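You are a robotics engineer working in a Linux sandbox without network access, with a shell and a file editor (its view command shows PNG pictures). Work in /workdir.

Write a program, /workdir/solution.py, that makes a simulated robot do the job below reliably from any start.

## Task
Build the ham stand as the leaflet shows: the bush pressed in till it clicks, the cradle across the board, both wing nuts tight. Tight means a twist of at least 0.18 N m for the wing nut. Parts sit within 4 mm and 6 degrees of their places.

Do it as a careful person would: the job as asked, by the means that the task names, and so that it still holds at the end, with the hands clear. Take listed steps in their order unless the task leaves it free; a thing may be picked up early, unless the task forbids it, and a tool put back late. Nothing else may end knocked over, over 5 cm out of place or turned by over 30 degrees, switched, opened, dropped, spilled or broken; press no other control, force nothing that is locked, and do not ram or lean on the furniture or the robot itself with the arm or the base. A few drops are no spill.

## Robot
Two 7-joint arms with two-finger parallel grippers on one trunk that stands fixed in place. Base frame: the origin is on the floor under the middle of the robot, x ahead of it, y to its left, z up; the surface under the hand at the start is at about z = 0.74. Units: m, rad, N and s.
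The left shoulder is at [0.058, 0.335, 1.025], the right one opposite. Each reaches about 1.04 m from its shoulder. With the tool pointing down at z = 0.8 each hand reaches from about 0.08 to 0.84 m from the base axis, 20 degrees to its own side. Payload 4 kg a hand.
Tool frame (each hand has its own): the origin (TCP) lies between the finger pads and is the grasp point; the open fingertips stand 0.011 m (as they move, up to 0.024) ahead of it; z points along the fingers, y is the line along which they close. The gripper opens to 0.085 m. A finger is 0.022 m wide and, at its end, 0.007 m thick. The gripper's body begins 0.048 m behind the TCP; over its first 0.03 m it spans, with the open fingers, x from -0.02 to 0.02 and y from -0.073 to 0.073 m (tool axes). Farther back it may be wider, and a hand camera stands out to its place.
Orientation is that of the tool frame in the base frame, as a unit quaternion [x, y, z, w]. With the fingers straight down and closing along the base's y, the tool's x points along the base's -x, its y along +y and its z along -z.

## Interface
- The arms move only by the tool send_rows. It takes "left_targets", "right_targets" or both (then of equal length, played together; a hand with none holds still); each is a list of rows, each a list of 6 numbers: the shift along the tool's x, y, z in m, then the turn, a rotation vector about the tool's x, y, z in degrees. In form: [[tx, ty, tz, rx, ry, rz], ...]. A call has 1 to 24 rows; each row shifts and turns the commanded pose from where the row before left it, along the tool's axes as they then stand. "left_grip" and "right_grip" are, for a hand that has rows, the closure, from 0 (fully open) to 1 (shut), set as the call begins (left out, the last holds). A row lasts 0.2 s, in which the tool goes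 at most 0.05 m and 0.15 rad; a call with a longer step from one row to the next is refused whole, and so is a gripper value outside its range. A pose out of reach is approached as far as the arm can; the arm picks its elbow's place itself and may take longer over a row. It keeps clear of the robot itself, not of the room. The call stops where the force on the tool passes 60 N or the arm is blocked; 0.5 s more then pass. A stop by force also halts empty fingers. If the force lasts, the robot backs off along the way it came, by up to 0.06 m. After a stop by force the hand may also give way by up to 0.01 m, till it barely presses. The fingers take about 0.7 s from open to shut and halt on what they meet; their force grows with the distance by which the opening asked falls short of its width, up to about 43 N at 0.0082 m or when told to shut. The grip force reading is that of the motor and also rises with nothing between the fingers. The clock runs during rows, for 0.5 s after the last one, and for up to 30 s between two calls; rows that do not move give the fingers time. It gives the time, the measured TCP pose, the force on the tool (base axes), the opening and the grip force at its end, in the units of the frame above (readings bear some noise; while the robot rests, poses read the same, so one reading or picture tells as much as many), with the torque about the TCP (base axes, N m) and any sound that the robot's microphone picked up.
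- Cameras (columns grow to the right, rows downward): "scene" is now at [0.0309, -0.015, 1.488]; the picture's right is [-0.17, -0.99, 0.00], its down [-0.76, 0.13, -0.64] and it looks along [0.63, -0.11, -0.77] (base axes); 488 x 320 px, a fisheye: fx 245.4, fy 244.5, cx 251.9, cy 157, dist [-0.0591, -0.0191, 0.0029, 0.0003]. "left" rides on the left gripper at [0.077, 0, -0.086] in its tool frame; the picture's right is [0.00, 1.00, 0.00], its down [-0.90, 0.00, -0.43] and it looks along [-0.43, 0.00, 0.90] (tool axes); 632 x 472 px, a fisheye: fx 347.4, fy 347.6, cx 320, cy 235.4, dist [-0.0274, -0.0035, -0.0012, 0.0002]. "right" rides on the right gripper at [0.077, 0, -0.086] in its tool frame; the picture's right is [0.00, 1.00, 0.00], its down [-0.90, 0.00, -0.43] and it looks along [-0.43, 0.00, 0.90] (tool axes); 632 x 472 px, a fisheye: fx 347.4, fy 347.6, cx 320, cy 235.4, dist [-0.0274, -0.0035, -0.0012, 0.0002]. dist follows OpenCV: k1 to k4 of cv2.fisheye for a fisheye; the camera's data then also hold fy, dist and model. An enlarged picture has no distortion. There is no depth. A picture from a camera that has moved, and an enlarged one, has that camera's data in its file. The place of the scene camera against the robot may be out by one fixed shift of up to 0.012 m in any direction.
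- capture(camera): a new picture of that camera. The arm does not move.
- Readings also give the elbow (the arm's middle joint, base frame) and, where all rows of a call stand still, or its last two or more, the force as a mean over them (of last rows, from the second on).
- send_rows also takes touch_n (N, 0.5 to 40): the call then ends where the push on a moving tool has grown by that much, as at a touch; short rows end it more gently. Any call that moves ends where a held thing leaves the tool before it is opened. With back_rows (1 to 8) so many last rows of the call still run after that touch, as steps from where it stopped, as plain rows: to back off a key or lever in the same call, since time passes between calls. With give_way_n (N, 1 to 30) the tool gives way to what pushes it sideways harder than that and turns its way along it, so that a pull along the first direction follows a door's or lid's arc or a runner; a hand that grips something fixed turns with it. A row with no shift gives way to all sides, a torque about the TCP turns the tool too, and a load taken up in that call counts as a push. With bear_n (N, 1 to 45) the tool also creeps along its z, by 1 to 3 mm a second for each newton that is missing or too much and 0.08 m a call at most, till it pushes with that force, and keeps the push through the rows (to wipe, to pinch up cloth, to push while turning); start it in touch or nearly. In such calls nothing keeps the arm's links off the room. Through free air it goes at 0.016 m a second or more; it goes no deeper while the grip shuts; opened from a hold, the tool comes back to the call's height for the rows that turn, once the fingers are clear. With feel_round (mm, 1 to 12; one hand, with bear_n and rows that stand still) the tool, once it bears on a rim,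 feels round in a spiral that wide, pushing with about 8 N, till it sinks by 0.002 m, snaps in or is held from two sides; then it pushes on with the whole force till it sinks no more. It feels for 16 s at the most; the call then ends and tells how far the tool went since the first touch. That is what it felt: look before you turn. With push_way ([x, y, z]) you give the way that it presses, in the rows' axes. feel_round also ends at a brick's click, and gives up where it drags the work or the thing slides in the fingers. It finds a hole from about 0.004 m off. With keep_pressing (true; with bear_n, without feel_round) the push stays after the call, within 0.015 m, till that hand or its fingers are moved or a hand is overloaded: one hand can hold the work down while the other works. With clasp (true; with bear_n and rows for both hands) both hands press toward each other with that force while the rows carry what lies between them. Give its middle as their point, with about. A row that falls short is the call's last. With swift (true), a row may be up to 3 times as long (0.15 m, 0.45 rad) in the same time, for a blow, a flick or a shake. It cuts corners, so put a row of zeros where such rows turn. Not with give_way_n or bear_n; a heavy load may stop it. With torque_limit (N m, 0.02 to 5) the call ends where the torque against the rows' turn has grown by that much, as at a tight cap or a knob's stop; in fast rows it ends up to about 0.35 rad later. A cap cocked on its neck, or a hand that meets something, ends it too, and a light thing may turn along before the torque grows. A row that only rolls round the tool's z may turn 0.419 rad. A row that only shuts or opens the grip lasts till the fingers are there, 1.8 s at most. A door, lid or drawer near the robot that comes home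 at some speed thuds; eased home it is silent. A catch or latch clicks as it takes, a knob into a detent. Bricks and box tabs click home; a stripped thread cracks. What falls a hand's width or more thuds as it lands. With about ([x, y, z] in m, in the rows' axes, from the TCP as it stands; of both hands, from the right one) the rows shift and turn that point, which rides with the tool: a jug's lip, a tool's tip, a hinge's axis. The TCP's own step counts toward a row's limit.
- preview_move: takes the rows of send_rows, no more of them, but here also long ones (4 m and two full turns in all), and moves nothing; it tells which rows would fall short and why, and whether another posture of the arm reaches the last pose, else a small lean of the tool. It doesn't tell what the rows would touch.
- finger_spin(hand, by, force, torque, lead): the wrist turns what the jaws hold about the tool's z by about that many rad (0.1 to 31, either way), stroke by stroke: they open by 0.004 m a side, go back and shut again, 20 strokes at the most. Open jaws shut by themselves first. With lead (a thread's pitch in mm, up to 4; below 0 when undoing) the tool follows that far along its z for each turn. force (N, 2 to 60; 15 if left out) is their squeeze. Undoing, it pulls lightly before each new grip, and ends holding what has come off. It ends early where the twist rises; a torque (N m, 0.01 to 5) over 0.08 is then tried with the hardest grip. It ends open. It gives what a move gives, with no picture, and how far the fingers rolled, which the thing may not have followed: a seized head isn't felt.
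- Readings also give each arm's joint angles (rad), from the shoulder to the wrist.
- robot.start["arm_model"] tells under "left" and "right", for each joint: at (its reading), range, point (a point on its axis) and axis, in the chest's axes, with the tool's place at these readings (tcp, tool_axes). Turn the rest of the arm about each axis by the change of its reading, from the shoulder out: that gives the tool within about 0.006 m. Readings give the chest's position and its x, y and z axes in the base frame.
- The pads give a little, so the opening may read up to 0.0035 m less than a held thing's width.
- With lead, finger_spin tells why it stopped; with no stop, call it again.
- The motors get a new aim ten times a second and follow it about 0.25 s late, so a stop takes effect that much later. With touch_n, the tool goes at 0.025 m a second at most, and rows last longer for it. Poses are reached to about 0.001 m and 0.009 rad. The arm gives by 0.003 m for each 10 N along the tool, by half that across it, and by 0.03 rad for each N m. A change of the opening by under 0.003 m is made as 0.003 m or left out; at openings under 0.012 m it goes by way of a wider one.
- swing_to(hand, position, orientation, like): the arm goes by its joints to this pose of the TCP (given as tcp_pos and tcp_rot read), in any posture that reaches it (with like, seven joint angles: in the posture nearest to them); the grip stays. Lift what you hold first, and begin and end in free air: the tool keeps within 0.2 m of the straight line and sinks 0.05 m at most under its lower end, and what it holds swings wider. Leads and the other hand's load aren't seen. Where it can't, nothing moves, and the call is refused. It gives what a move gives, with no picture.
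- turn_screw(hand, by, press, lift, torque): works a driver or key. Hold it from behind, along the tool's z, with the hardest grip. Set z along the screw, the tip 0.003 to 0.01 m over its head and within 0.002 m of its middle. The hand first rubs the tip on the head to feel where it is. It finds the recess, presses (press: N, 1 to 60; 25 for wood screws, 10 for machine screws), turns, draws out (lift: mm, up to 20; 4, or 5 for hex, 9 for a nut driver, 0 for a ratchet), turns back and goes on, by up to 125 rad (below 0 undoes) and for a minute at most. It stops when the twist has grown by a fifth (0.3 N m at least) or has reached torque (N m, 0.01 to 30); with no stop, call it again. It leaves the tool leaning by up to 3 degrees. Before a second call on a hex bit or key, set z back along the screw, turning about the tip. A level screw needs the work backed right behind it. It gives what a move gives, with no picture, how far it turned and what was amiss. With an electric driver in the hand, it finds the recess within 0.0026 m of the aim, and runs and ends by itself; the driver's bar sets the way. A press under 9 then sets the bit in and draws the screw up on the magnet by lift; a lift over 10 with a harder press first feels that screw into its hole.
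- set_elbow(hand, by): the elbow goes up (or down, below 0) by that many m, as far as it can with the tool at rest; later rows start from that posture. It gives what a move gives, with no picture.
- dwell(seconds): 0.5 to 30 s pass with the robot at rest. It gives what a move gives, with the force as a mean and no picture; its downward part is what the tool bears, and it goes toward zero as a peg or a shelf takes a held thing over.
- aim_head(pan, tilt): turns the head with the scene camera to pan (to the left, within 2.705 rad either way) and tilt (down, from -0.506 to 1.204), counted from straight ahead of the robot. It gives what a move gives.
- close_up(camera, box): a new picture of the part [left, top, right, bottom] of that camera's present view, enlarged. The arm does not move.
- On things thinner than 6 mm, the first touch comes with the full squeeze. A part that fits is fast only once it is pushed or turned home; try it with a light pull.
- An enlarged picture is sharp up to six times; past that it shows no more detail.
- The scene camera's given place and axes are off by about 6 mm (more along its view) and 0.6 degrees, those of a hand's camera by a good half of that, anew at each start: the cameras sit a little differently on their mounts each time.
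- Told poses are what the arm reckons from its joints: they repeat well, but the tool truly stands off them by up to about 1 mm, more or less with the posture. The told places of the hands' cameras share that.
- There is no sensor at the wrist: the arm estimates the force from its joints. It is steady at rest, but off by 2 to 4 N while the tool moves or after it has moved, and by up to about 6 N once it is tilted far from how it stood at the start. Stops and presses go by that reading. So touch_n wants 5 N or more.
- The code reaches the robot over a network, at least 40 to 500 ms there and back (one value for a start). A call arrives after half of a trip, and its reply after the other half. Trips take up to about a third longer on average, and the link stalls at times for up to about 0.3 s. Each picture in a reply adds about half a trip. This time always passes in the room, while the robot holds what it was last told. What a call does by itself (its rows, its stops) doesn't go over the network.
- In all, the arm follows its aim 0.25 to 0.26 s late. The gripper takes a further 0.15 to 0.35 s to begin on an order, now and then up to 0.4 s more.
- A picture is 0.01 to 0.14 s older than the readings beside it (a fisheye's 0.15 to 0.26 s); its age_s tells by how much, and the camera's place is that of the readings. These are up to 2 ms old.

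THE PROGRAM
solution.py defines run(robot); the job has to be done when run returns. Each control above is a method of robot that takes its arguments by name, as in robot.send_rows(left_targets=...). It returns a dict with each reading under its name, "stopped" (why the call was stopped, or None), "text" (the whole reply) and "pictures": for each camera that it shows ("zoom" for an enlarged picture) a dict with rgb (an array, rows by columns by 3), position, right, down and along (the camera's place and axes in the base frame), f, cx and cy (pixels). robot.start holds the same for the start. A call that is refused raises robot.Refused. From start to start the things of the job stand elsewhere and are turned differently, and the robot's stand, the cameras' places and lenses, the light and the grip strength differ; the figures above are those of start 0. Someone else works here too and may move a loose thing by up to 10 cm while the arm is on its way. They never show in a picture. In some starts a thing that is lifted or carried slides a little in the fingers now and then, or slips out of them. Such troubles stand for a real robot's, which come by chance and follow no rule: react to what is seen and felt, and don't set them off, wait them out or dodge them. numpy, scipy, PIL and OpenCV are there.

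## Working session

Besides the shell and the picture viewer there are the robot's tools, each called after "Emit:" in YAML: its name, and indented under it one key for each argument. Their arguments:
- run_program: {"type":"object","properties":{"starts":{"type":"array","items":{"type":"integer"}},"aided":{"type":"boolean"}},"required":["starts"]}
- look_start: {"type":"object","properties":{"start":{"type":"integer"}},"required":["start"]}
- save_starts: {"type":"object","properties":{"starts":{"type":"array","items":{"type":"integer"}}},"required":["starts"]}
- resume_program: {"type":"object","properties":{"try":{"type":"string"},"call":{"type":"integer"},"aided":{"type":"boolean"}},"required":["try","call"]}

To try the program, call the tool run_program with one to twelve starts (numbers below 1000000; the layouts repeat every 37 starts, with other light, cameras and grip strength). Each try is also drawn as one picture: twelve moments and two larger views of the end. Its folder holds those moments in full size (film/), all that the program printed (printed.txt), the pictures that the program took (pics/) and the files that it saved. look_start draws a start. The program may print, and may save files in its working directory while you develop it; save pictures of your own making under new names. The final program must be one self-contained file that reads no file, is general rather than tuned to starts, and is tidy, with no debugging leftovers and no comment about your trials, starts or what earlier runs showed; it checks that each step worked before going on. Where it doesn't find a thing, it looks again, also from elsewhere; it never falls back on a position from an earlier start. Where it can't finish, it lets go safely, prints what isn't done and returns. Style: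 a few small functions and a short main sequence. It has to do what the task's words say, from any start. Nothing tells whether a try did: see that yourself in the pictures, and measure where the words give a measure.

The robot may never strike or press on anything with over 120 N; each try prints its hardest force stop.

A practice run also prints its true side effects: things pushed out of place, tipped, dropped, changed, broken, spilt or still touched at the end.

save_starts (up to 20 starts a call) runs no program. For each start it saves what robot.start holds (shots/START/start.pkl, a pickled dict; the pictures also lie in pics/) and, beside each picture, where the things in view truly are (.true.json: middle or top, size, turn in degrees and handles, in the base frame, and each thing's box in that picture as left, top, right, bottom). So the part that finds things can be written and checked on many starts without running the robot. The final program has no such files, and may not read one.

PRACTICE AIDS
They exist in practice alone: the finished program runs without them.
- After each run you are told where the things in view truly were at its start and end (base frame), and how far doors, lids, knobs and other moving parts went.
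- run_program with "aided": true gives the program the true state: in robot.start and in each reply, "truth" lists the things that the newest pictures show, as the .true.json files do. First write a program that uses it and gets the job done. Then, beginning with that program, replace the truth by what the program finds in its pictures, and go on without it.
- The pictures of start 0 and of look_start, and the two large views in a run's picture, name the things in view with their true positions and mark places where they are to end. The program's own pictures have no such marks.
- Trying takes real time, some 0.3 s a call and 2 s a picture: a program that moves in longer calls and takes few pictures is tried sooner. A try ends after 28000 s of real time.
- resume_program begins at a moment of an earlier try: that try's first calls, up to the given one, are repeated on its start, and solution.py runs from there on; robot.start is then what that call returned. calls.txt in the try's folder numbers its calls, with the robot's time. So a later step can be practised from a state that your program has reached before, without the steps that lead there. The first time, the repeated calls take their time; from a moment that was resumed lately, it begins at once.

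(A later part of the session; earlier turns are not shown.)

```bash
cd /workdir && ls && wc -l src/*.py && cat src/a_geom.py src/b_parts.py
```

```text
__pycache__
exp
pics
runs
shots
solution.py
src
start0
tools
view
  199 src/a_geom.py
  136 src/b_parts.py
  184 src/c_fit.py
   73 src/d_arm.py
  210 src/e_hand.py
   78 src/f_plan.py
   44 src/g_bench.py
  229 src/h_skills.py
  116 src/i_survey.py
 1269 total
"""Builds the ham stand of the leaflet with two arms.

Every part is a small solid model. The hand cameras find a part by matching the model's edges,
once before it is taken and again in the fingers, and each fit is felt and then looked at.
Lengths are metres, except in the part drawings, which are millimetres.
"""
from functools import cached_property, lru_cache
from itertools import product

import cv2
import numpy as np
from scipy import ndimage
from scipy.spatial.transform import Rotation

MM = 0.001
UP = np.array([0.0, 0.0, 1.0])
inv, norm = np.linalg.inv, np.linalg.norm


# ---------------------------------------------------------------- poses

def shift(x=0.0, y=0.0, z=0.0):
    T = np.eye(4)
    T[:3, 3] = x, y, z
    return T


def turn(axis, degrees):
    """A rotation about 'x', 'y', 'z' or a vector."""
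    axis = np.eye(3)["xyz".index(axis)] if isinstance(axis, str) else axis / norm(axis)
    return twist(np.r_[0, 0, 0, axis * np.radians(degrees)])


def twist(six):
    T = shift(*six[:3])
    T[:3, :3] = cv2.Rodrigues(np.array(six[3:], float))[0]
    return T


def untwist(T):
    return np.r_[T[:3, 3], Rotation.from_matrix(T[:3, :3]).as_rotvec()]


def carry(T, points):
    """Points moved by a pose, or by each of several poses."""
    return np.asarray(points) @ np.swapaxes(T[..., :3, :3], -1, -2) + (spot(T)[:, None] if T.ndim > 2 else spot(T))


def spot(T):
    return T[..., :3, 3]


def at(point, T):
    """The orientation of T at another point."""
    moved = T.copy()
    moved[:3, 3] = point
    return moved


def raised(T, height):
    return shift(z=height) @ T


def angle(a, b):
    return np.degrees(np.arccos(np.clip(a @ b / norm(a) / norm(b), -1, 1)))


def swivel(A, B):
    """The angle between two orientations, in degrees."""
    return np.degrees(np.arccos(np.clip((np.sum(A[:3, :3] * B[:3, :3]) - 1) / 2, -1, 1)))


def between(A, B, part):
    return at(spot(A) + part * (spot(B) - spot(A)), A @ twist(part * untwist(inv(A) @ B)))


def thinned(rows, count):
    return rows[np.linspace(0, len(rows) - 1, count).astype(int)]


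def heading(vector):
    return np.degrees(np.arctan2(vector[1], vector[0]))


# ---------------------------------------------------------------- solids

class Prism:
    """A convex outline drawn out along an axis, added to a solid or cut from it."""

    def __init__(self, outline, low, high, axis="z", cut=False, taper=1.0):
        outline = np.array(outline, float)
        middle = outline.mean(0)
        order = {"z": [0, 1, 2], "x": [2, 0, 1], "y": [0, 2, 1]}[axis]
        ends = [(outline, low), (middle + (outline - middle) * taper, high)]
        self.rings = [np.c_[ring, np.full(len(ring), level)][:, order] * MM for ring, level in ends]
        a, b = self.rings
        along = np.eye(3)["xyz".index(axis)]
        normals = np.vstack([np.cross(np.roll(a, -1, 0) - a, b - a), along, along])
        anchors = np.vstack([a, a[0], b[0]])
        outward = np.sign(np.sum(normals * (anchors - np.vstack([a, b]).mean(0)), 1))
        self.normals = normals * (outward / norm(normals, axis=1))[:, None]
        self.offsets = np.sum(self.normals * anchors, 1)
        self.bounds = np.vstack([a, b]).min(0), np.vstack([a, b]).max(0)
        self.cut = cut

    def holds(self, points):
        near = np.all((points >= self.bounds[0]) & (points <= self.bounds[1]), 1)
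        near[near] = np.all(points[near] @ self.normals.T <= self.offsets, 1)
        return near

    def lines(self):
        """Each edge as its two ends and, where it only is a facet of a round face, that face's normal."""
        a, b = self.rings
        for i in range(len(a)):
            yield a[i - 1], a[i], np.zeros(3)
            yield b[i - 1], b[i], np.zeros(3)
            before, after = self.normals[(i - 1) % len(a)], self.normals[i]
            yield a[i], b[i], (before + after) / 2 if angle(before, after) < 20 else np.zeros(3)


def box(x, y, low, high, middle=(0, 0), corner=0, **more):
    arc = np.radians(np.linspace(0, 90, 7) if corner else [45])
    outline = [(middle[0] + sx * (x / 2 - corner) + corner * np.cos(a + k * np.pi / 2),
                middle[1] + sy * (y / 2 - corner) + corner * np.sin(a + k * np.pi / 2))
               for k, (sx, sy) in enumerate([(1, 1), (-1, 1), (-1, -1), (1, -1)]) for a in arc]
    return Prism(outline, low, high, **more)


def rod(diameter, low, high, middle=(0, 0), **more):
    a = np.radians(np.arange(0, 360, 12))
    return Prism(np.c_[np.cos(a), np.sin(a)] * diameter / 2 + middle, low, high, **more)


def bore(diameter, mouth, low, high):
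    """A hole with both mouths chamfered."""
    depth = (mouth - diameter) / 2
    return [rod(diameter, low - 1, high + 1, cut=True),
            rod(mouth, high + 0.01, high - depth, cut=True, taper=diameter / mouth),
            rod(mouth, low - 0.01, low + depth, cut=True, taper=diameter / mouth)]


def mirrored(outline):
    return [outline, [(-a, b) for a, b in outline]]


class Solid:
    """Prisms joined and cut in their order, with points strewn along the edges that result."""

    def __init__(self, prisms, spacing):
        self.prisms = prisms
        rows = []
        for prism in prisms:
            for a, b, normal in prism.lines():
                count = max(1, round(norm(b - a) / (spacing * MM)))
                rows += [(a + (b - a) * (i + 0.5) / count, (b - a) / norm(b - a), normal) for i in range(count)]
        points, tangents, normals = (np.array(column) for column in zip(*rows))
        u = np.cross(tangents, [0.31, 0.53, 0.79])
        u /= norm(u, axis=1)[:, None]
        ring = np.radians(np.arange(3, 360, 10))[:, None, None]
        around = points + 0.1 * MM * (np.cos(ring) * u + np.sin(ring) * np.cross(tangents, u))
        filled = self.holds(around).sum(0)
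        on_skin = (filled > 2) & (filled < 34)
        keep = on_skin & (normals.any(1) | (np.abs(filled - 18) > 3))
        self.points, self.tangents, self.normals = points[keep], tangents[keep], normals[keep]
        self.low, self.high = self.points.min(0), self.points.max(0)
        self.middle, self.size = (self.low + self.high) / 2, norm(self.high - self.low)

    def holds(self, points):
        flat = points.reshape(-1, 3)
        inside = np.zeros(len(flat), bool)
        for prism in self.prisms:
            inside[prism.holds(flat)] = not prism.cut
        return inside.reshape(points.shape[:-1])

    def skin(self, step):
        """Points all over the surface, at most a step apart."""
        ticks = [np.linspace(a + 1e-5, b - 1e-5, int((b - a) / step) + 2) for a, b in zip(self.low, self.high)]
        grid = np.stack(np.meshgrid(*ticks, indexing="ij"), -1)
        inside = self.holds(grid)
        return np.vstack([grid[inside & ~ndimage.binary_erosion(inside)], self.points])

    def hides(self, points, eye):
        """Which points the solid hides from the eye, all in its own frame."""
        way = (eye - points) / norm(eye - points, axis=1)[:, None]
        with np.errstate(divide="ignore", invalid="ignore"):
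            ends = np.sort([(self.low - points) / way, (self.high - points) / way], 0)
        first, last = np.maximum(ends[0].max(1), 0), np.minimum(ends[1].min(1), norm(eye - points, axis=1))
        hidden = first < last
        steps = first[hidden] + 0.5 * MM + np.linspace(0, 1, 40)[:, None] ** 1.5 * (last - first)[hidden]
        hidden[hidden] = self.holds(points[hidden] + steps[..., None] * way[hidden]).any(0)
        return hidden

    def seen_from(self, eye):
        """The points and tangents of the edges and outlines that show from the eye, in its own frame."""
        way = (eye - self.points) / norm(eye - self.points, axis=1)[:, None]
        across = norm(np.cross(way, self.tangents), axis=1)
        keep = (np.abs(np.sum(way * self.normals, 1)) <= 0.105 * across) & (across > 0.3)
        keep[keep] = ~self.hides(self.points[keep] + 0.15 * MM * self.normals[keep], eye)
        return self.points[keep], self.tangents[keep]


# ---------------------------------------------------------------- the gripper's shape

def fingertip(width):
    """How far the fingertips stand ahead of the TCP at an opening."""
    return -0.033 + np.sqrt(0.057 ** 2 - (width / 2 - 0.006) ** 2)


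@lru_cache(None)
def fingers(opening):
    """The fingers' outer bounds, in the tool frame, at an opening in millimetres."""
    tip, inner = fingertip(opening * MM) / MM, opening / 2
    links = [(22, inner, inner + 7, tip - 10, tip), (22, inner, inner + 15, tip - 38, tip - 10),
             (38, min(inner, 10), inner + 36, -60, tip - 38)]
    return Solid([box(x, b - a, low, high, (0, side * (a + b) / 2)) for x, a, b, low, high in links
                  for side in (1, -1)], 4)


def pad_sides(opening):
    """The narrow sides of the two pads that face the hand's camera."""
    tip, inner = fingertip(opening * MM) / MM, opening / 2 + 1.64 - 0.0057 * opening
    return Solid([box(0.4, 4.94, tip - 38.7, tip - 5.25, (10.8, side * (inner + 2.47))) for side in (1, -1)], 1)


PALM = Solid([box(40, 146, -78, -48)], 30)
BODY = Solid(PALM.prisms + [rod(76, -140, -78), rod(94, -360, -140), box(55, 30, -120, -80, (67.5, 0)),
                            box(50, 100, -175, -145, (55, 0))], 30)
BODY_SKIN = BODY.points[::3]


# ---------------------------------------------------------------- the parts

FIRM = [(0, 8), (0, 14)]
FINE = [(side, bite) for side in (-6, 0, 6) for bite in (2.5, 4.5, 7, 11)]
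STANDING, UPSIDE_DOWN = np.eye(4), turn("x", 180)
ON_SIDE, ON_BACK, ON_FRONT = turn("x", 90), turn("y", -90), turn("y", 90)


class Kind:
    """A sort of thing: its shape, the turns that leave it the same, the ways it can lie and be pinched.

    A pinch is a point, the line along which the jaws close, the width there and how little it is liked.
    A hold is where that point comes on the pads: how far to the side and how far behind the tips.
    The depth is how far the part slides to reach its seat, and the lean how far the hand may well tilt for that.
    """

    def __init__(self, name, tint, prisms, spacing, fold=2, flips=False, rests=(STANDING,), pinches=(), holds=FINE,
                 depth=0, lean=30, sure=0.6):
        self.name, self.tint, self.solid, self.lean, self.sure = name, tint, Solid(prisms, spacing), lean, sure
        self.pinches, self.holds, self.depth, self.fold, self.flips = pinches, holds, depth * MM, fold, flips
        flip = shift(*self.solid.middle) @ UPSIDE_DOWN @ shift(*-self.solid.middle)
        self.twins = np.array([turn("z", 360 * k / fold) @ side for k in range(fold)
                               for side in [STANDING, flip][:1 + flips]])
        self.rests = [self.laid(rest) for rest in rests]

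    def laid(self, rest):
        """The pose in which the part lies that way round with its middle over the origin."""
        x, y, _ = carry(rest, self.solid.middle)
        return shift(-x, -y, -carry(rest, self.solid.points)[:, 2].min()) @ rest

    def lays(self, step):
        """Every way to lie over the origin, turned in steps of so many degrees."""
        spans = [360 / self.fold if abs(rest[2, 2]) > 0.9 else 180 if self.flips else 360 for rest in self.rests]
        return [turn("z", yaw) @ rest for rest, span in zip(self.rests, spans) for yaw in np.arange(0, span, step)]

    def top(self, T):
        """Some points on the faces that lie uppermost in a pose."""
        points = carry(T, thinned(self.skin[:-len(self.solid.points)], 300))
        return thinned(points[~self.solid.holds(carry(inv(T), points + 2 * MM * UP))
                              & (points[:, 2] > points[:, 2].min() + MM)], 24)

    def skew(self, A, B):
        """The angle between two poses of the part, as far as it shows."""
        return angle(A[:3, 2], B[:3, 2]) if self.fold > 2 and not self.flips else min(swivel(A @ S, B) for S in self.twins)

    @cached_property
    def skin(self):
        return self.solid.skin(max(1.5 * MM, self.solid.size / 200))

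    @cached_property
    def grips(self):
        """The ways to hold the part: tool poses in its frame, the widths held and how little each is liked."""
        found, points = [], self.solid.skin(4 * MM)
        for point, line, width, dislike in self.pinches:
            line = np.array(line) / norm(line)
            square = Rotation.align_vectors([line], [[0, 1, 0]])[0].as_rotvec()
            for roll, flip, (side, bite) in product(range(0, 360, 15), (0, 180), self.holds):
                G = shift(*np.array(point) * MM) @ twist(np.r_[0, 0, 0, square]) @ turn("y", roll) @ turn("z", flip)
                G = G @ shift(side * MM, 0, bite * MM - fingertip(width * MM))
                local = carry(inv(G), points)
                if not any(s.holds(local).any() for s in (fingers(width + 1), fingers(opening_for(width)), BODY)):
                    found.append((G, width, dislike + abs(side) / 12 + 3 / bite))
        return [np.array(column) for column in zip(*found)]


def opening_for(width):
    return min(width + 9, 85)


X, Y, Z = np.eye(3)
WOOD, CLAY, BRASS = (0.02, 0.45, -0.45, 0.1), (0.3, 1, -0.6, 0.1), (-0.05, 0.5, -3, -0.5)
STEEL, PAPER, GREEN = (-0.08, 0.08, -0.12, 0.15), (-0.1, 0.2, -0.3, 0.15), (-0.7, -0.05, -0.5, 0.1)
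WING = [(6, 1.8), (14.8, 5.3), (18.8, 11.8), (17.9, 19.6), (12.2, 19.5), (6, 10)]
CRADLE_ARM = [(0, 42), (51.8, 76), (54, 72.6), (0, 37.2)]

BOARD = Kind("board", WOOD, [box(150, 380, -27, 0), box(60, 90, -6.5, 0.01, (0, 10), cut=True),
                       rod(17.4, -19, 0.01, (0, -125), cut=True)]
             + [box(17.3, 37.3, -17.3, 0.01, (x, 135), cut=True) for x in (-42, 42)], 3, fold=1)
TRAY = Kind("tray", GREEN, [box(330, 225, 0, 13, corner=16), box(320, 215, 4.4, 13.01, corner=11, cut=True)], 6)
LEAFLET = Kind("leaflet", PAPER, [Prism([(-96, 0), (-92, 0), (42, 265), (38, 265)], -210, 210, "y")], 8, fold=1)
HOLDER = Kind("holder", WOOD, [rod(24, 0, 18), rod(11, 1, 18.01, cut=True)], 2, fold=12)
DISH = Kind("dish", CLAY, [box(56, 86, 0, 20.5, corner=7.5), box(50, 80, 3, 20.51, corner=4.5, cut=True)], 2,
            pinches=[((0, 0, 16), X, 56, 0)], holds=FINE, depth=6.5)
BUSH = Kind("bush", BRASS, [rod(16, 0, 14), rod(30, 14, 23), *bore(10.6, 12.85, 0, 23)], 2, fold=12,
            rests=(STANDING, UPSIDE_DOWN), pinches=[((0, 0, 19.5), X, 30, 0)], depth=14)
CRADLE = Kind("cradle", STEEL, [rod(10, 0, 17), rod(22, 17, 40)]
              + [Prism(arm, -11, 11, axis="y") for arm in mirrored(CRADLE_ARM)], 2, rests=(STANDING, ON_SIDE),
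              pinches=[((0, 0, 36), Y, 22, 0), ((0, 0, 26), X, 22, 1), ((38, 0, 64.5), (-34, 0, 52), 4, 3)], depth=17)
UPRIGHT = Kind("upright", WOOD, [box(16, 36, 0, 16), box(16, 56, 16, 156), rod(6, 156, 232, (-3, 0)),
                           box(12, 13.5, 96, 156.01, (8, 0), cut=True)], 3, fold=1,
               rests=(STANDING, ON_BACK, ON_FRONT), holds=FIRM, depth=16, lean=60,
               pinches=[((x, 0, z), Y, 56, abs(z - 90) / 40) for x in (0, 4, -4) for z in (70, 100, 130)]
               + [((0, y, z), X, 16, abs(z - 90) / 40) for y in (-12, 12) for z in (80, 110, 140)])
BRACE = Kind("brace", WOOD, [box(79, 12, 0, 58)], 2, flips=True, rests=(STANDING, ON_SIDE), depth=60, lean=22,
             pinches=[((0, 0, 50), Y, 12, 0), ((0, 0, 40), X, 79, 1), ((0, 0, 29), Z, 58, 1)], holds=FINE)
SADDLE = Kind("saddle", WOOD, [box(120, 50, 0, 26), Prism([(-27.52, 26.01), (0, 10), (27.52, 26.01)], -26, 26, "y", cut=True)]
              + [rod(7.4, -1, 26.01, (x, 0), cut=True) for x in (-45, 45)], 2,
              pinches=[((0, 0, 9), Y, 50, 0)], depth=76)
SLEEVE = Kind("sleeve", STEEL, [rod(15, 0, 30), *bore(6.9, 8.6, 0, 30)], 1.5, fold=12, flips=True, rests=(STANDING, ON_SIDE),
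              pinches=[((0, 0, 22), X, 15, 0), ((0, 0, 15), X, 15, 0.5)], depth=50)
BAR = Kind("bar", STEEL, [box(120, 22, 0, 8)] + [rod(7.8, -0.01, 8.01, (x, 0), cut=True) for x in (-45, 45)], 2, flips=True,
           pinches=[((0, 0, 4), Y, 22, 0)], depth=20)
NUT = Kind("wing nut", BRASS, [rod(15, 0, 11)] + [Prism(wing, -1.9, 1.9, axis="y") for wing in mirrored(WING)]
           + bore(6.6, 8.4, 0, 11), 1, rests=(STANDING, ON_SIDE), depth=12, lean=12,
           pinches=[((0, 0, 8), Y, 15, 0), ((0, 0, 15), X, 37, 1), ((0, 0, 9), Z, 19, 2)])
```

```bash
cd /workdir && cat src/c_fit.py src/d_arm.py
```

```text
# ---------------------------------------------------------------- pictures

class View:
    """An enlarged picture, with the pose of its camera and the solids that may stand in the way."""

    def __init__(self, picture, pose, blockers=()):
        self.rgb, self.f = picture["rgb"], picture["f"]
        self.centre = np.array([picture["cx"], picture["cy"]])
        self.pose, self.blockers = pose, list(blockers)
        self.tone = cv2.GaussianBlur(np.sqrt(self.rgb.astype(np.float32) + 8), (0, 0), 1.0)

    def pixels(self, points):
        local = carry(inv(self.pose), points)
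        return self.f * local[..., :2] / np.maximum(local[..., 2:], 0.01) + self.centre

    def shows(self, pixels, margin=3):
        return np.all((pixels > margin) & (pixels < np.array(self.rgb.shape[1::-1]) - 1 - margin), -1)

    def sample(self, image, pixels):
        pixels = pixels.astype(np.float32)
        return cv2.remap(image, pixels[..., 0], pixels[..., 1], cv2.INTER_LINEAR, borderMode=cv2.BORDER_REPLICATE)

    def scale(self, point):
        """Pixels to the metre at a point."""
        return self.f / max(carry(inv(self.pose), point)[2], 0.01)


class Edges:
    """The edges of a solid that a view should show, and the picture's contrast across each."""

    def __init__(self, view, solid, T, reach):
        eye = spot(view.pose)
        points, tangents = solid.seen_from(carry(inv(T), eye))
        keep = view.shows(view.pixels(carry(T, points)))
        for blocker, place in view.blockers:
            keep[keep] = ~blocker.hides(carry(inv(place) @ T, points[keep]), carry(inv(place), eye))
        self.view, self.points = view, points[keep]
        self.scale = view.scale(carry(T, self.points.mean(0) if keep.any() else solid.middle))
        self.origin = view.pixels(carry(T, self.points))
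        along = view.pixels(carry(T, self.points + tangents[keep] * MM)) - self.origin
        along /= norm(along, axis=1)[:, None] + 1e-9
        self.across = np.c_[-along[:, 1], along[:, 0]]
        span = min(int(reach * self.scale), 200) + 4
        self.steps = np.arange(-span, span + 1.0)
        self.contrast = self.profile(along) if len(self.points) else np.zeros((0, len(self.steps)))

    def profile(self, along):
        grid = self.origin[:, None] + self.across[:, None] * self.steps[:, None]
        tone = sum(self.view.sample(self.view.tone, grid + k * along[:, None]) for k in (-2, 0, 2)) / 3
        slope = norm(np.gradient(tone, axis=1), axis=2)
        crisp = np.maximum(slope - cv2.blur(slope, (11, 1)), 0)
        return crisp / (crisp + 0.25)

    def offsets(self, T):
        return np.sum((self.view.pixels(carry(T, self.points)) - self.origin) * self.across, 1)

    def pulls(self, T, width):
        """How far each edge wants to go (m), how surely, and how a shift and turn of T would move it."""
        gaps = self.steps - self.offsets(T)[:, None]
        weight = self.contrast ** 3 * np.exp(-0.5 * (gaps / max(width * self.scale, 1.3)) ** 2)
        total = weight.sum(1) + 1e-9
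        world = carry(T, self.points)
        local = carry(inv(self.view.pose), world)
        slope = np.c_[self.across, -np.sum(self.across * local[:, :2], 1) / local[:, 2]] / local[:, 2:]
        slope = slope @ self.view.pose[:3, :3].T * self.view.f / self.scale
        return ((weight * gaps).sum(1) / total / self.scale, total / (total + 0.1),
                np.c_[slope, np.cross(world - spot(T), slope)])

    def found(self, T, width=0.3 * MM):
        """For each edge, how clearly the picture has it where T puts it (0 to 1)."""
        near = np.abs(self.steps - self.offsets(T)[:, None]) <= max(width * self.scale, 1.0)
        return np.minimum((self.contrast * near).max(1, initial=0) * 2, 1)


def freedom(mm, degrees, axes=np.eye(4), pivot=np.zeros(3)):
    """The stiffness that ties a fit to its first guess: its play along some axes, and about them at a pivot."""
    play = np.r_[np.broadcast_to(mm, 3) * MM, np.radians(np.broadcast_to(degrees, 3))]
    lever = np.eye(6)
    lever[:3, 3:] = np.cross(pivot, np.eye(3))
    lever = np.kron(np.eye(2), axes[:3, :3].T) @ lever
    return lever.T @ np.diag(play ** -2.0) @ lever


def nudged(T, six):
    return at(spot(T) + six[:3], twist(six) @ T)


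def fit(views, solid, guess, tie, reach=3 * MM, start=None):
    """Slides a solid (or one for each view) till its edges lie on the pictures'; gives its pose and the match."""
    T = guess if start is None else start
    solids = solid if isinstance(solid, list) else [solid] * len(views)
    for widths in (np.geomspace(reach / 1.5, reach / 4, 8), np.geomspace(reach / 4, 0.15 * MM, 8)):
        edges = [Edges(view, shape, T, 2 * widths[0]) for view, shape in zip(views, solids)]
        for width in widths:
            stiffness, force = tie.copy(), -tie @ np.r_[spot(T) - spot(guess), untwist(T @ inv(guess))[3:]]
            for e in edges:
                gap, sure, lever = e.pulls(T, width)
                weight = sure * 40 / max(len(gap), 40) / max(width / 2, 0.15 * MM) ** 2
                stiffness += lever.T @ (lever * weight[:, None])
                force += lever.T @ (weight * gap)
            T = nudged(T, np.linalg.solve(stiffness, force))
    found = np.concatenate([e.found(T) for e in edges])
    return T, found.sum() / max(len(found), 25)


def best_fit(views, solid, guess, tie, starts, reach=3 * MM):
    return max((fit(views, solid, guess, tie, reach, start) for start in starts), key=lambda result: result[1])


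# ---------------------------------------------------------------- searching a picture

class Chart:
    """A view seen from straight above, as level slices that tell where it has edges of each direction, or a tint."""

    def __init__(self, view, centre, half, cell):
        self.view, self.centre, self.cell, self.count = view, centre, cell, int(half / cell)
        ticks = np.arange(-self.count, self.count + 1) * cell
        self.grid = centre + np.stack(np.meshgrid(ticks, ticks, 0, indexing="ij"), -1)[:, :, 0]
        self.tone = cv2.GaussianBlur(view.tone, (0, 0), max(0.5 * cell * view.scale(centre), 0.5))
        self.slice, self.edges, self.tinted = (lru_cache(60)(method) for method in (self.slice, self.edges, self.tinted))

    def slice(self, level):
        pixels = self.view.pixels(self.grid + level * 2 * self.cell * UP)
        tone, shown = self.view.sample(self.tone, pixels), self.view.shows(pixels)[..., None]
        return tone, *(slope * shown for slope in np.gradient(tone, axis=(0, 1)))

    def edges(self, level, sector):
        (_, dx, dy), c, s = self.slice(level), *np.float32([np.cos(sector * np.pi / 8), np.sin(sector * np.pi / 8)])
        slope = np.maximum(norm(dy * c - dx * s, axis=2) - norm(dx * c + dy * s, axis=2), 0)
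        slope = np.maximum(slope - 0.7 * cv2.blur(slope, (7, 7)), 0)
        return cv2.dilate(slope / (slope + 0.2), np.ones((3, 3), np.uint8))

    def tinted(self, level, tint):
        return tinted(self.slice(level)[0], tint)

    def scores(self, kind, T, margin):
        """How well a kind's edges and tint match for each shift of the pose T over the chart, short of a margin."""
        def mean(points, layer, keys):
            cells = np.round(points / self.cell / [1, 1, 2]).astype(int) + [margin, margin, 0]
            size = 2 * (self.count - margin) + 1
            return sum(layer(k, key)[i:i + size, j:j + size] for (i, j, k), key in zip(cells, keys)) / len(points)

        eye = spot(self.view.pose) - self.centre
        points, tangents = (thinned(column, 90) for column in kind.solid.seen_from(carry(inv(T), eye)))
        points, tangents = carry(T, points), tangents @ T[:3, :3].T
        tangents -= (points - eye) * tangents[:, 2:] / (points - eye)[:, 2:]
        sectors = np.round(np.arctan2(tangents[:, 1], tangents[:, 0]) * 8 / np.pi).astype(int) % 8
        return mean(points, self.edges, sectors) * (0.5 + 0.5 * mean(kind.top(T), self.tinted, [kind.tint] * 24))

    def search(self, kind, poses, count):
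        """The likeliest places on the chart for a thing in any of some poses over the origin."""
        margin = int(max(norm(carry(T, kind.solid.points)[:, :2], axis=1).max() for T in poses) / self.cell) + 2
        peaks, chosen = [], []
        for T in poses:
            scores = self.scores(kind, T, margin)
            tops = np.argwhere(scores == cv2.dilate(scores, np.ones((13, 13), np.uint8)))
            for i, j in tops[np.argsort(-scores[tuple(tops.T)])[:count]]:
                peaks.append((scores[i, j], shift(*self.grid[margin + i, margin + j]) @ T))
        for _, T in sorted(peaks, key=lambda peak: -peak[0]):
            middle = carry(T, kind.solid.middle)
            if all(norm(middle - carry(C, kind.solid.middle)) > 6 * self.cell or kind.skew(T, C) > 25 for C in chosen):
                chosen.append(T)
                if len(chosen) == count:
                    break
        return chosen


def tinted(tone, tint):
    """How well tones keep to a tint (0 to 1): to bounds on the logarithms of red and of blue over green."""
    hue = 2 * np.log(tone[..., ::2] / tone[..., 1:2])
    return np.clip(1 + np.minimum(hue - np.float32(tint[::2]), np.float32(tint[1::2]) - hue).min(-1) / 0.08, 0, 1)


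def spy(chart, kind, poses, count=10, play=2):
    """The best sightings of a kind on a chart, as their worth (0 to 1) and pose, the best first."""
    view, sightings = chart.view, []
    for guess in chart.search(kind, poses, count):
        tie = freedom(play, (1, 1, 5), pivot=guess[:3, :3] @ kind.solid.middle)
        T, match = fit([view], kind.solid, guess, tie, 2 * chart.cell)
        tint = tinted(view.sample(view.tone, view.pixels(kind.top(T))[None]), kind.tint).mean()
        sightings.append((match * (0.5 + 0.5 * tint), T))
    return sorted(sightings, key=lambda sighting: -sighting[0])


# ---------------------------------------------------------------- arms

def euler_zyz(R):
    tilt = np.arccos(np.clip(R[..., 2, 2], -1, 1))
    return np.stack([np.arctan2(R[..., 1, 2], R[..., 0, 2]), tilt, np.arctan2(R[..., 2, 1], -R[..., 2, 0])], -1)


def wrapped(radians):
    return (radians + np.pi) % (2 * np.pi) - np.pi


class Arm:
    """The kinematics of one arm: where joint angles put the tool, and which angles suit a tool pose."""

    SWIVELS = np.radians([-50, -25, 0, 25, 50])

    def __init__(self, model, chest):
        self.rest, self.limits = np.array(model["at"]), np.array(model["range"])
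        self.points, self.axes = carry(chest, model["point"]), np.array(model["axis"]) @ chest[:3, :3].T
        self.axes /= norm(self.axes, axis=1)[:, None]
        self.tool = shift(*model["tcp"])
        self.tool[:3, :3] = np.array(model["tool_axes"]).T
        self.tool = chest @ self.tool
        self.shoulder = np.r_[self.points[0, :2], self.points[1, 2]]
        ends = np.array([self.points[1], self.points[3], self.points[5], spot(self.tool)])
        links = np.vstack([UP, np.diff(ends, axis=0)])
        self.lengths = norm(links[1:], axis=1)
        self.signs = np.ones(7)
        self.signs[::2] = np.sign(np.sum(links * self.axes[::2], 1))
        self.roll = turn("z", -heading(self.tool_pose(np.zeros((1, 7)))[0, :3, 0]))[:3, :3]

    def tool_pose(self, angles):
        R, p = np.eye(3), np.zeros(3)
        for point, axis, change in zip(self.points, self.axes, (angles - self.rest).T):
            step = Rotation.from_rotvec(change[:, None] * axis).as_matrix()
            R, p = R @ step, p + np.einsum("...ij,...j->...i", R, point - step @ point)
        T = np.tile(np.eye(4), (len(angles), 1, 1))
        T[:, :3, :3], T[:, :3, 3] = R, p
        return T @ self.tool

    def postures(self, poses):
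        """For tool poses (n): joint angles (n, k, 7) with the elbow up, and how awkward each is (inf: impossible)."""
        upper, fore, hand = self.lengths
        way = poses[:, :3, 3] - hand * poses[:, :3, 2] - self.shoulder
        span = norm(way, axis=1)[:, None]
        way = (way / span)[:, None]
        bend = np.arccos(np.clip((span ** 2 - upper ** 2 - fore ** 2) / (2 * upper * fore), -1, 1))
        lift = np.arctan2(fore * np.sin(bend), upper + fore * np.cos(bend))[..., None]
        level = np.cross(UP, way)
        level /= norm(level, axis=-1, keepdims=True)
        hinge = np.cos(self.SWIVELS)[:, None] * level + np.sin(self.SWIVELS)[:, None] * np.cross(way, level)
        frames = []
        for tip in (lift, lift - bend[..., None]):
            z = np.cos(tip) * way + np.sin(tip) * np.cross(way, hinge)
            frames.append(np.stack([np.cross(hinge, z), hinge, z], -1))
        wrist = euler_zyz(np.swapaxes(frames[1], -1, -2) @ poses[:, None, :3, :3] @ self.roll)
        trunk = np.concatenate([euler_zyz(frames[0]), np.broadcast_to(bend[..., None], wrist[..., :1].shape)], -1)
        flipped = wrist * [1, -1, 1] + [np.pi, 0, np.pi]
        angles = wrapped(np.concatenate([np.concatenate([trunk, w], -1) for w in (wrist, flipped)], 1)) * self.signs
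        room = np.minimum(angles - self.limits[:, 0], self.limits[:, 1] - angles)
        tight = np.maximum(0, 1 - room / [0.5, 0.5, 0.5, 0.9, 1.2, 0.45, 0.6])
        cost = (3 * tight ** 2).sum(-1) + 0.4 * np.tile(self.SWIVELS, 2) ** 2
        cost += np.maximum(0, 1 - np.abs(angles[..., 5]) / 0.35)
        return angles, np.where(np.all(room > [0.2, 0.1, 0.2, 0.3, 0.3, 0.1, 0.2], -1), cost, np.inf)

    def posture(self, poses, near, keep=0.2):
        """The joint angles for the first of some poses that suit them all, and how awkward they are."""
        angles, cost = self.postures(np.array(poses))
        cost = cost.max(0)
        best = np.argmin(np.minimum(cost, 9) + keep * np.abs(angles[0] - near).sum(1))
        return angles[0, best], cost[best]
```

```bash
cd /workdir && cat src/e_hand.py src/f_plan.py src/g_bench.py
```

```text
# ---------------------------------------------------------------- the things on the table

TABLE = 0.74


class Thing:
    """A thing of some kind at a pose; a part also has a seat on the board and the parts that bear it there."""

    def __init__(self, kind, seat=None, bearers=(), pose=None):
        self.kind, self.seat, self.bearers, self.pose = kind, seat, bearers, pose
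        self.fitted = False

    @property
    def middle(self):
        return carry(self.pose, self.kind.solid.middle)


class Relief:
    """The height of whatever stands on the table, to the millimetre."""

    CORNER, SHAPE = np.array([0.1, -0.9]), (1200, 1800)

    def __init__(self, things):
        self.things = [thing for thing in things if thing.pose is not None]
        points = np.vstack([np.zeros((0, 3))] + [carry(thing.pose, thing.kind.skin) for thing in self.things])
        points = points[np.argsort(points[:, 2])]
        self.maps = {0: np.full(self.SHAPE, TABLE, np.float32)}
        self.maps[0][self.cells(points)] = np.maximum(points[:, 2], TABLE)

    def cells(self, points):
        return tuple(np.clip((points[..., i] - self.CORNER[i]) / MM, 0, self.SHAPE[i] - 1).astype(np.int32) for i in (0, 1))

    def height(self, points, margin=1):
        """The greatest height within a margin (mm) of each point."""
        if margin not in self.maps:
            self.maps[margin] = cv2.dilate(self.maps[0], np.ones((2 * margin + 1,) * 2, np.uint8))
        return self.maps[margin][self.cells(points)]

    def room(self, poses, points, margin):
        """For each pose, how far the points that it carries stay above everything within the margin."""
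        points = carry(poses.astype(np.float32), points.astype(np.float32))
        return (points[..., 2] - self.height(points, margin)).min(-1)


class Trouble(Exception):
    """A step did not go as it should."""


# ---------------------------------------------------------------- hands

CAMERA = shift(0.077, 0, -0.086) @ turn("y", -25.56) @ turn("z", 90)
DOWN = turn("y", 180)


def backed(T, distance):
    return T @ shift(z=-distance)


class Hand:
    """One arm with its gripper and camera. It keeps its measured pose, its aim and what it holds."""

    def __init__(self, robot, name):
        self.robot, self.name, start = robot, name, robot.start
        chest = shift(*start["chest position"])
        chest[:3, :3] = np.array(start["chest axes"]).T
        self.arm, self.lens, self.mount = Arm(start["arm_model"][name], chest), start["pictures"][name], CAMERA
        self.home = shift(*self.arm.shoulder + [0.36, np.sign(self.arm.shoulder[1]) * 0.1, 0.06]) @ turn("z", 180) @ DOWN
        self.load = self.in_hand = None
        self.note(start)

    def note(self, reply, aim=None):
        """Takes in the readings. The aim counts where the tool got there; gives whether the call ran to its end."""
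        rot, place, self.angles, self.width, self.force = (np.array(reply[f"{self.name}_{key}"]) for key in (
            "tcp_rot", "tcp_pos", "joint angles", "width", "wrist_force"))
        self.pose, self.reply = twist(np.r_[place, Rotation.from_quat(rot).as_rotvec()]), reply
        reached = aim is not None and not reply["stopped"] and norm(spot(aim) - place) < 12 * MM
        self.aim = aim if reached else self.pose
        return reached

    def send(self, rows, aim, **options):
        options[self.name + "_targets"] = np.c_[np.array(rows)[:, :3], np.degrees(np.array(rows)[:, 3:])].tolist()
        return self.note(self.robot.send_rows(**options), aim)

    def glide(self, T, pace=30 * MM, **options):
        """Goes straight to a pose, by so much a row; gives whether it got there."""
        count = int(max(norm(spot(T) - spot(self.aim)) / pace, swivel(T, self.aim) / 7)) + 1
        path = [between(self.aim, T, part) for part in np.linspace(0, 1, count + 1)]
        for first in range(0, count, 24):
            leg = path[first:first + 25]
            if not self.send([untwist(inv(a) @ b) for a, b in zip(leg, leg[1:])], leg[-1], **options):
                return False
        return True

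    def go(self, T, **options):
        if not self.glide(T, **options):
            raise Trouble(f"the {self.name} arm was held up")

    def open(self, opening):
        """Sets the opening, in millimetres."""
        if abs(self.width / MM - opening) > 1.5 or not opening:
            self.send([np.zeros(6)], self.aim, **{self.name + "_grip": float(max(0, 1 - opening / 85.3))})

    def settle(self):
        self.note(self.robot.dwell(seconds=0.5), self.aim)

    def hull(self):
        """Points on the hand and its load, in the tool frame."""
        load = carry(self.in_hand, self.load.kind.solid.points[::4]) if self.load else np.zeros((0, 3))
        return np.vstack([fingers(round(self.width / MM)).points[::2], BODY_SKIN, load])

    def can_glide(self, A, B, relief, near, least=-np.inf):
        """Whether the straight way is in reach and no tighter than its ends, of which the last has some room."""
        path = np.array([between(A, B, part) for part in np.linspace(0, 1, 12)])
        room = relief.room(path, self.hull(), 3)
        angles, cost = self.arm.posture(path[:0:-1], near, 5)
        free = room[-1] > least and room.min() >= min(room[[0, -1]].min(), 5 * MM) - 1e-4
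        return free and np.isfinite(cost) and np.abs(angles - near).max() < 1.5

    def can_swing(self, A, B, first, last, relief):
        part = np.linspace(0, 1, 60)[:, None]
        path = self.arm.tool_pose(first + part * (last - first))
        path[:, :3, 3] += (1 - part) * (spot(A) - spot(path[0])) + part * (spot(B) - spot(path[-1]))
        stray = norm(spot(path) - spot(A) - part * (spot(B) - spot(A)), axis=1).max()
        sinks = min(A[2, 3], B[2, 3]) - path[:, 2, 3].min()
        return stray < 0.19 and sinks < 0.045 and relief.room(path, self.hull(), 20).min() > 20 * MM

    def withdrawn(self, T, height):
        """The pose raised, and drawn towards the shoulder as far as the arm's length asks."""
        way = spot(backed(raised(T, height), self.arm.lengths[2])) - self.arm.shoulder
        excess = norm(way[:2]) - np.sqrt(max(0.71 ** 2 - way[2] ** 2, 0))
        return shift(*-way[:2] / norm(way[:2]) * np.clip(excess, 0, height), height) @ T

    def travel(self, T, relief, then=(), detour=True):
        """Goes through free air to a pose, in a posture that also suits the poses that follow."""
        angles = self.arm.posture([T, *then], self.angles)[0]
        if np.abs(angles - self.angles).max() < 0.7 and self.can_glide(self.aim, T, relief, self.angles):
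            return self.go(T)
        for up, down in sorted(product(np.arange(0, 0.3, 0.04), repeat=2), key=sum):
            A, B = self.withdrawn(self.aim, up), self.withdrawn(T, down)
            first = self.arm.posture([A], self.angles, 5)[0] if up else self.angles
            last, cost = self.arm.posture([B], angles, 5)
            if (np.isfinite(cost) and self.can_swing(A, B, first, last, relief) and self.can_glide(B, T, relief, last)
                    and (not up or self.can_glide(self.aim, A, relief, self.angles))):
                if up:
                    self.go(A)
                if self.swing(B, last):
                    return self.go(T) if down else None
                break
        if not detour:
            raise Trouble(f"the {self.name} arm finds no free way")
        via = self.withdrawn(between(self.aim, T, 0.5), 0.02)
        via = at((spot(via) + spot(self.home)) / 2 * [1, 1, 0] + [0, 0, 1.1], via)
        self.travel(via if np.isfinite(self.arm.posture([via], angles)[1]) else self.home, relief, detour=False)
        self.travel(T, relief, then, detour=False)

    def park(self, relief):
        """Goes aside with the fingers down, turned as the wrist likes it."""
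        poses = [self.home @ turn("z", yaw) for yaw in range(0, 360, 30)]
        ways = [self.arm.posture([T], self.angles) for T in poses]
        self.travel(poses[np.argmin([cost + np.abs(angles - self.angles).max() for angles, cost in ways])], relief)

    def swing(self, T, angles):
        """Goes to a pose by the joints; gives whether the robot took the order."""
        try:
            reply = self.robot.swing_to(hand=self.name, position=spot(T).tolist(), like=angles.tolist(),
                                        orientation=Rotation.from_matrix(T[:3, :3]).as_quat().tolist())
        except self.robot.Refused:
            return False
        if not self.note(reply, T):
            raise Trouble(f"the {self.name} arm was held up")
        return True

    def view(self, points, others=(), widest=330):
        """An enlarged picture round some points, in which the fingers, the load and other things may be in the way."""
        self.settle()
        eye = self.pose @ self.mount
        if self.load:
            self.load.pose = self.pose @ self.in_hand
        blockers = [(fingers(round(self.width / MM)), self.pose), (PALM, self.pose)]
        blockers += [(thing.kind.solid, thing.pose) for thing in others]
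        return View(close_up(self.robot, self.name, self.lens, carry(inv(eye), points), widest), eye, blockers)

    def calibrate(self):
        """Finds how the camera sits on the hand from where it sees the finger pads."""
        views, pads = [], []
        for opening in (21, 76):
            self.open(opening)
            self.settle()
            pads.append(pad_sides(self.width / MM))
            corners = carry(inv(CAMERA), pads[-1].points)
            views.append(View(close_up(self.robot, self.name, self.lens, corners, 330, 30), np.eye(4)))
        starts = [shift(x * MM, y * MM) @ inv(CAMERA) for x, y in product((-6, -2, 2, 6), repeat=2)]
        T, match = best_fit(views, pads, inv(CAMERA), freedom(4, 0.3), starts, 4 * MM)
        if match > 0.6:
            self.mount = inv(T)
        return match


def close_up(robot, camera, lens, points, widest, border=12):
    """The camera's enlarged picture round points that are given in its own frame."""
    aside = norm(points[:, :2], axis=1, keepdims=True) + 1e-9
    off_axis = np.arctan2(aside, points[:, 2:])
    pixels = lens["f"] * points[:, :2] / aside * off_axis * (1 + lens["dist"][0] * off_axis ** 2) + [lens["cx"], lens["cy"]]
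    size = np.array(lens["rgb"].shape[1::-1])
    low, high = np.clip(pixels.min(0), 0, size), np.clip(pixels.max(0), 0, size)
    side = np.clip((high - low).max() + 2 * border, size[0] / 6, min(widest, size[1]))
    corner = np.clip((low + high - side) / 2, 0, size - side)
    return robot.close_up(camera=camera, box=np.r_[corner, corner + side].astype(int).tolist())["pictures"]["zoom"]


# ---------------------------------------------------------------- choosing grips

STANDOFF, LIFT = 50 * MM, 35 * MM


def clearance(relief, tools, width):
    """What it costs in nearness to other things to open, come in and close at these tool poses (inf: a collision)."""
    points = np.vstack([fingers(opening).points for opening in (width, opening_for(width))])
    points = points[(points[:, 2] > 0) | (np.arange(len(points)) % 3 == 0)]
    cost = np.full(len(tools), np.inf)
    free = np.flatnonzero(relief.room(tools, points[::9], 1) > MM)
    for hull, margin, least in ((BODY_SKIN, 9, 7 * MM), (points, 1, MM)):
        for distance in (0, STANDOFF):
            free = free[relief.room(backed(tools[free], distance), hull, margin) > least]
    cost[free] = np.clip(1 - relief.room(tools[free], points, 3) / (3.5 * MM), 0, 1) * 1.5
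    return cost


def grip_costs(hand, kind, pose, relief, rise, lean=50):
    """How awkward each grip is for a hand with the part at a pose, and the twin of the pose that makes it so."""
    grips, widths, dislike = kind.grips
    twins = pose @ kind.twins
    tools = twins[:, None] @ grips
    tilt = np.degrees(np.arccos(np.clip(-tools[..., 2, 2], -1, 1)))
    cost = (tilt / lean) ** 2
    wrist = spot(backed(tools, hand.arm.lengths[2]))
    cost[(tilt > 95) | (norm(wrist - hand.arm.shoulder, axis=-1) > 0.75) | (wrist[..., 0] < 0.24)] = np.inf
    for width in np.unique(widths):
        some = np.isfinite(cost) & (widths == width)
        cost[some] += clearance(relief, tools[some], width)
    some = np.isfinite(cost)
    stages = (tools[some], raised(tools[some], rise), backed(tools[some], STANDOFF))
    cost[some] += np.max([hand.arm.postures(stage)[1] for stage in stages], 0).min(1)
    return cost.min(0) + dislike, twins[cost.argmin(0)]


def rise_over(kind):
    """How far a part is raised to come clear of its seat."""
    return kind.depth + 20 * MM


def plan(hands, thing, seat, stops, relief, shunned):
    """The next move of a part on the cheapest way to its seat, directly or by stops on the table.

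    Gives the hand, the grip's number, the part's pose as that grip counts it, the pose to put it in
    and whether that is the seat.
    """
    kind = thing.kind

    def table(pose, *more):
        costs, twins = zip(*(grip_costs(hand, kind, pose, relief, *more) for hand in hands))
        return np.array(costs), np.array(twins)

    (taking, sources), ends = table(thing.pose, LIFT), [table(seat, rise_over(kind), kind.lean)]
    for hand, grip in shunned:
        taking[hands.index(hand), grip] += 4
    if (taking + ends[0][0]).min() > 9:
        ends += [table(stop, LIFT) for stop in stops]
    putting = np.array([costs for costs, _ in ends])
    left = np.r_[0, np.full(len(ends) - 1, np.inf)]
    for _ in range(3):
        onward = (putting + left[:, None, None]).min(0)
        left[1:] = (putting[1:] + onward).min((1, 2)) + 5
    total = taking + putting + left[:, None, None]
    if not np.isfinite(total.min()):
        raise Trouble(f"no hand can bring the {kind.name} to its place")
    end, h, grip = np.unravel_index(total.argmin(), total.shape)
    return hands[h], grip, sources[h, grip], ends[end][1][h, grip], end == 0


def stops_for(kind, board, relief):
    """Free places in front of the board to put a part down in, in every way that it can lie."""
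    sides = np.clip([0.03, -0.04, 0.1], board.pose[1, 3] - 0.13, board.pose[1, 3] + 0.13)
    stops = [shift(board.pose[0, 3] - 0.15, y, TABLE) @ lay for y in sides for lay in kind.lays(30)]
    room = relief.room(np.array(stops), kind.solid.points[::4], 15)
    return [stop for stop, free in zip(stops, room > -0.5 * MM) if free]


# ---------------------------------------------------------------- the bench

def parts_in_order():
    """The parts in the leaflet's order, each with its seat on the board and the places on other parts that bear it."""
    def place(x, y, z, yaw=0):
        return shift(x * MM, y * MM, z * MM) @ turn("z", yaw)

    bush = Thing(BUSH, place(0, -125, -14))
    uprights = [Thing(UPRIGHT, place(42, 135, -16, 180)), Thing(UPRIGHT, place(-42, 135, -16))]
    grooves = [(upright, np.array([5, 0, 156]) * MM) for upright in uprights]
    studs = [(upright, np.array([-3, 0, 232]) * MM) for upright in uprights]
    return [Thing(DISH, place(0, 10, -6.5)), bush, Thing(CRADLE, place(0, -125, -8), [(bush, 23 * MM * UP)]), *uprights,
            Thing(BRACE, place(0, 135, 80), grooves), Thing(SADDLE, place(0, 135, 140), studs),
            *(Thing(SLEEVE, place(x, 135, 166), [stud]) for x, stud in zip((45, -45), studs)),
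            Thing(BAR, place(0, 135, 196), studs),
            *(Thing(NUT, place(x, 135, 204), [stud]) for x, stud in zip((45, -45), studs))]


class Bench:
    """The robot's hands and all that it knows to be on the table."""

    def __init__(self, robot):
        self.robot, self.hands = robot, [Hand(robot, "left"), Hand(robot, "right")]
        self.board, self.trays, self.parts = Thing(BOARD), [Thing(TRAY), Thing(TRAY)], parts_in_order()
        self.leaflet, self.holder = Thing(LEAFLET), Thing(HOLDER)
        self.things = [self.board, *self.trays, self.leaflet, self.holder, *self.parts]

    def relief(self, *left_out):
        left_out += tuple(hand.load for hand in self.hands)
        return Relief([thing for thing in self.things if thing not in left_out])

    def shift_board(self, pose):
        for part in self.parts:
            if part.fitted:
                part.pose = pose @ inv(self.board.pose) @ part.pose
        self.board.pose = pose

    def make_way(self, hand):
        """Takes the other hand aside."""
        for other in self.hands:
            if other is not hand and norm(spot(other.pose) - spot(other.home)) > 0.02:
                other.park(self.relief())
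```

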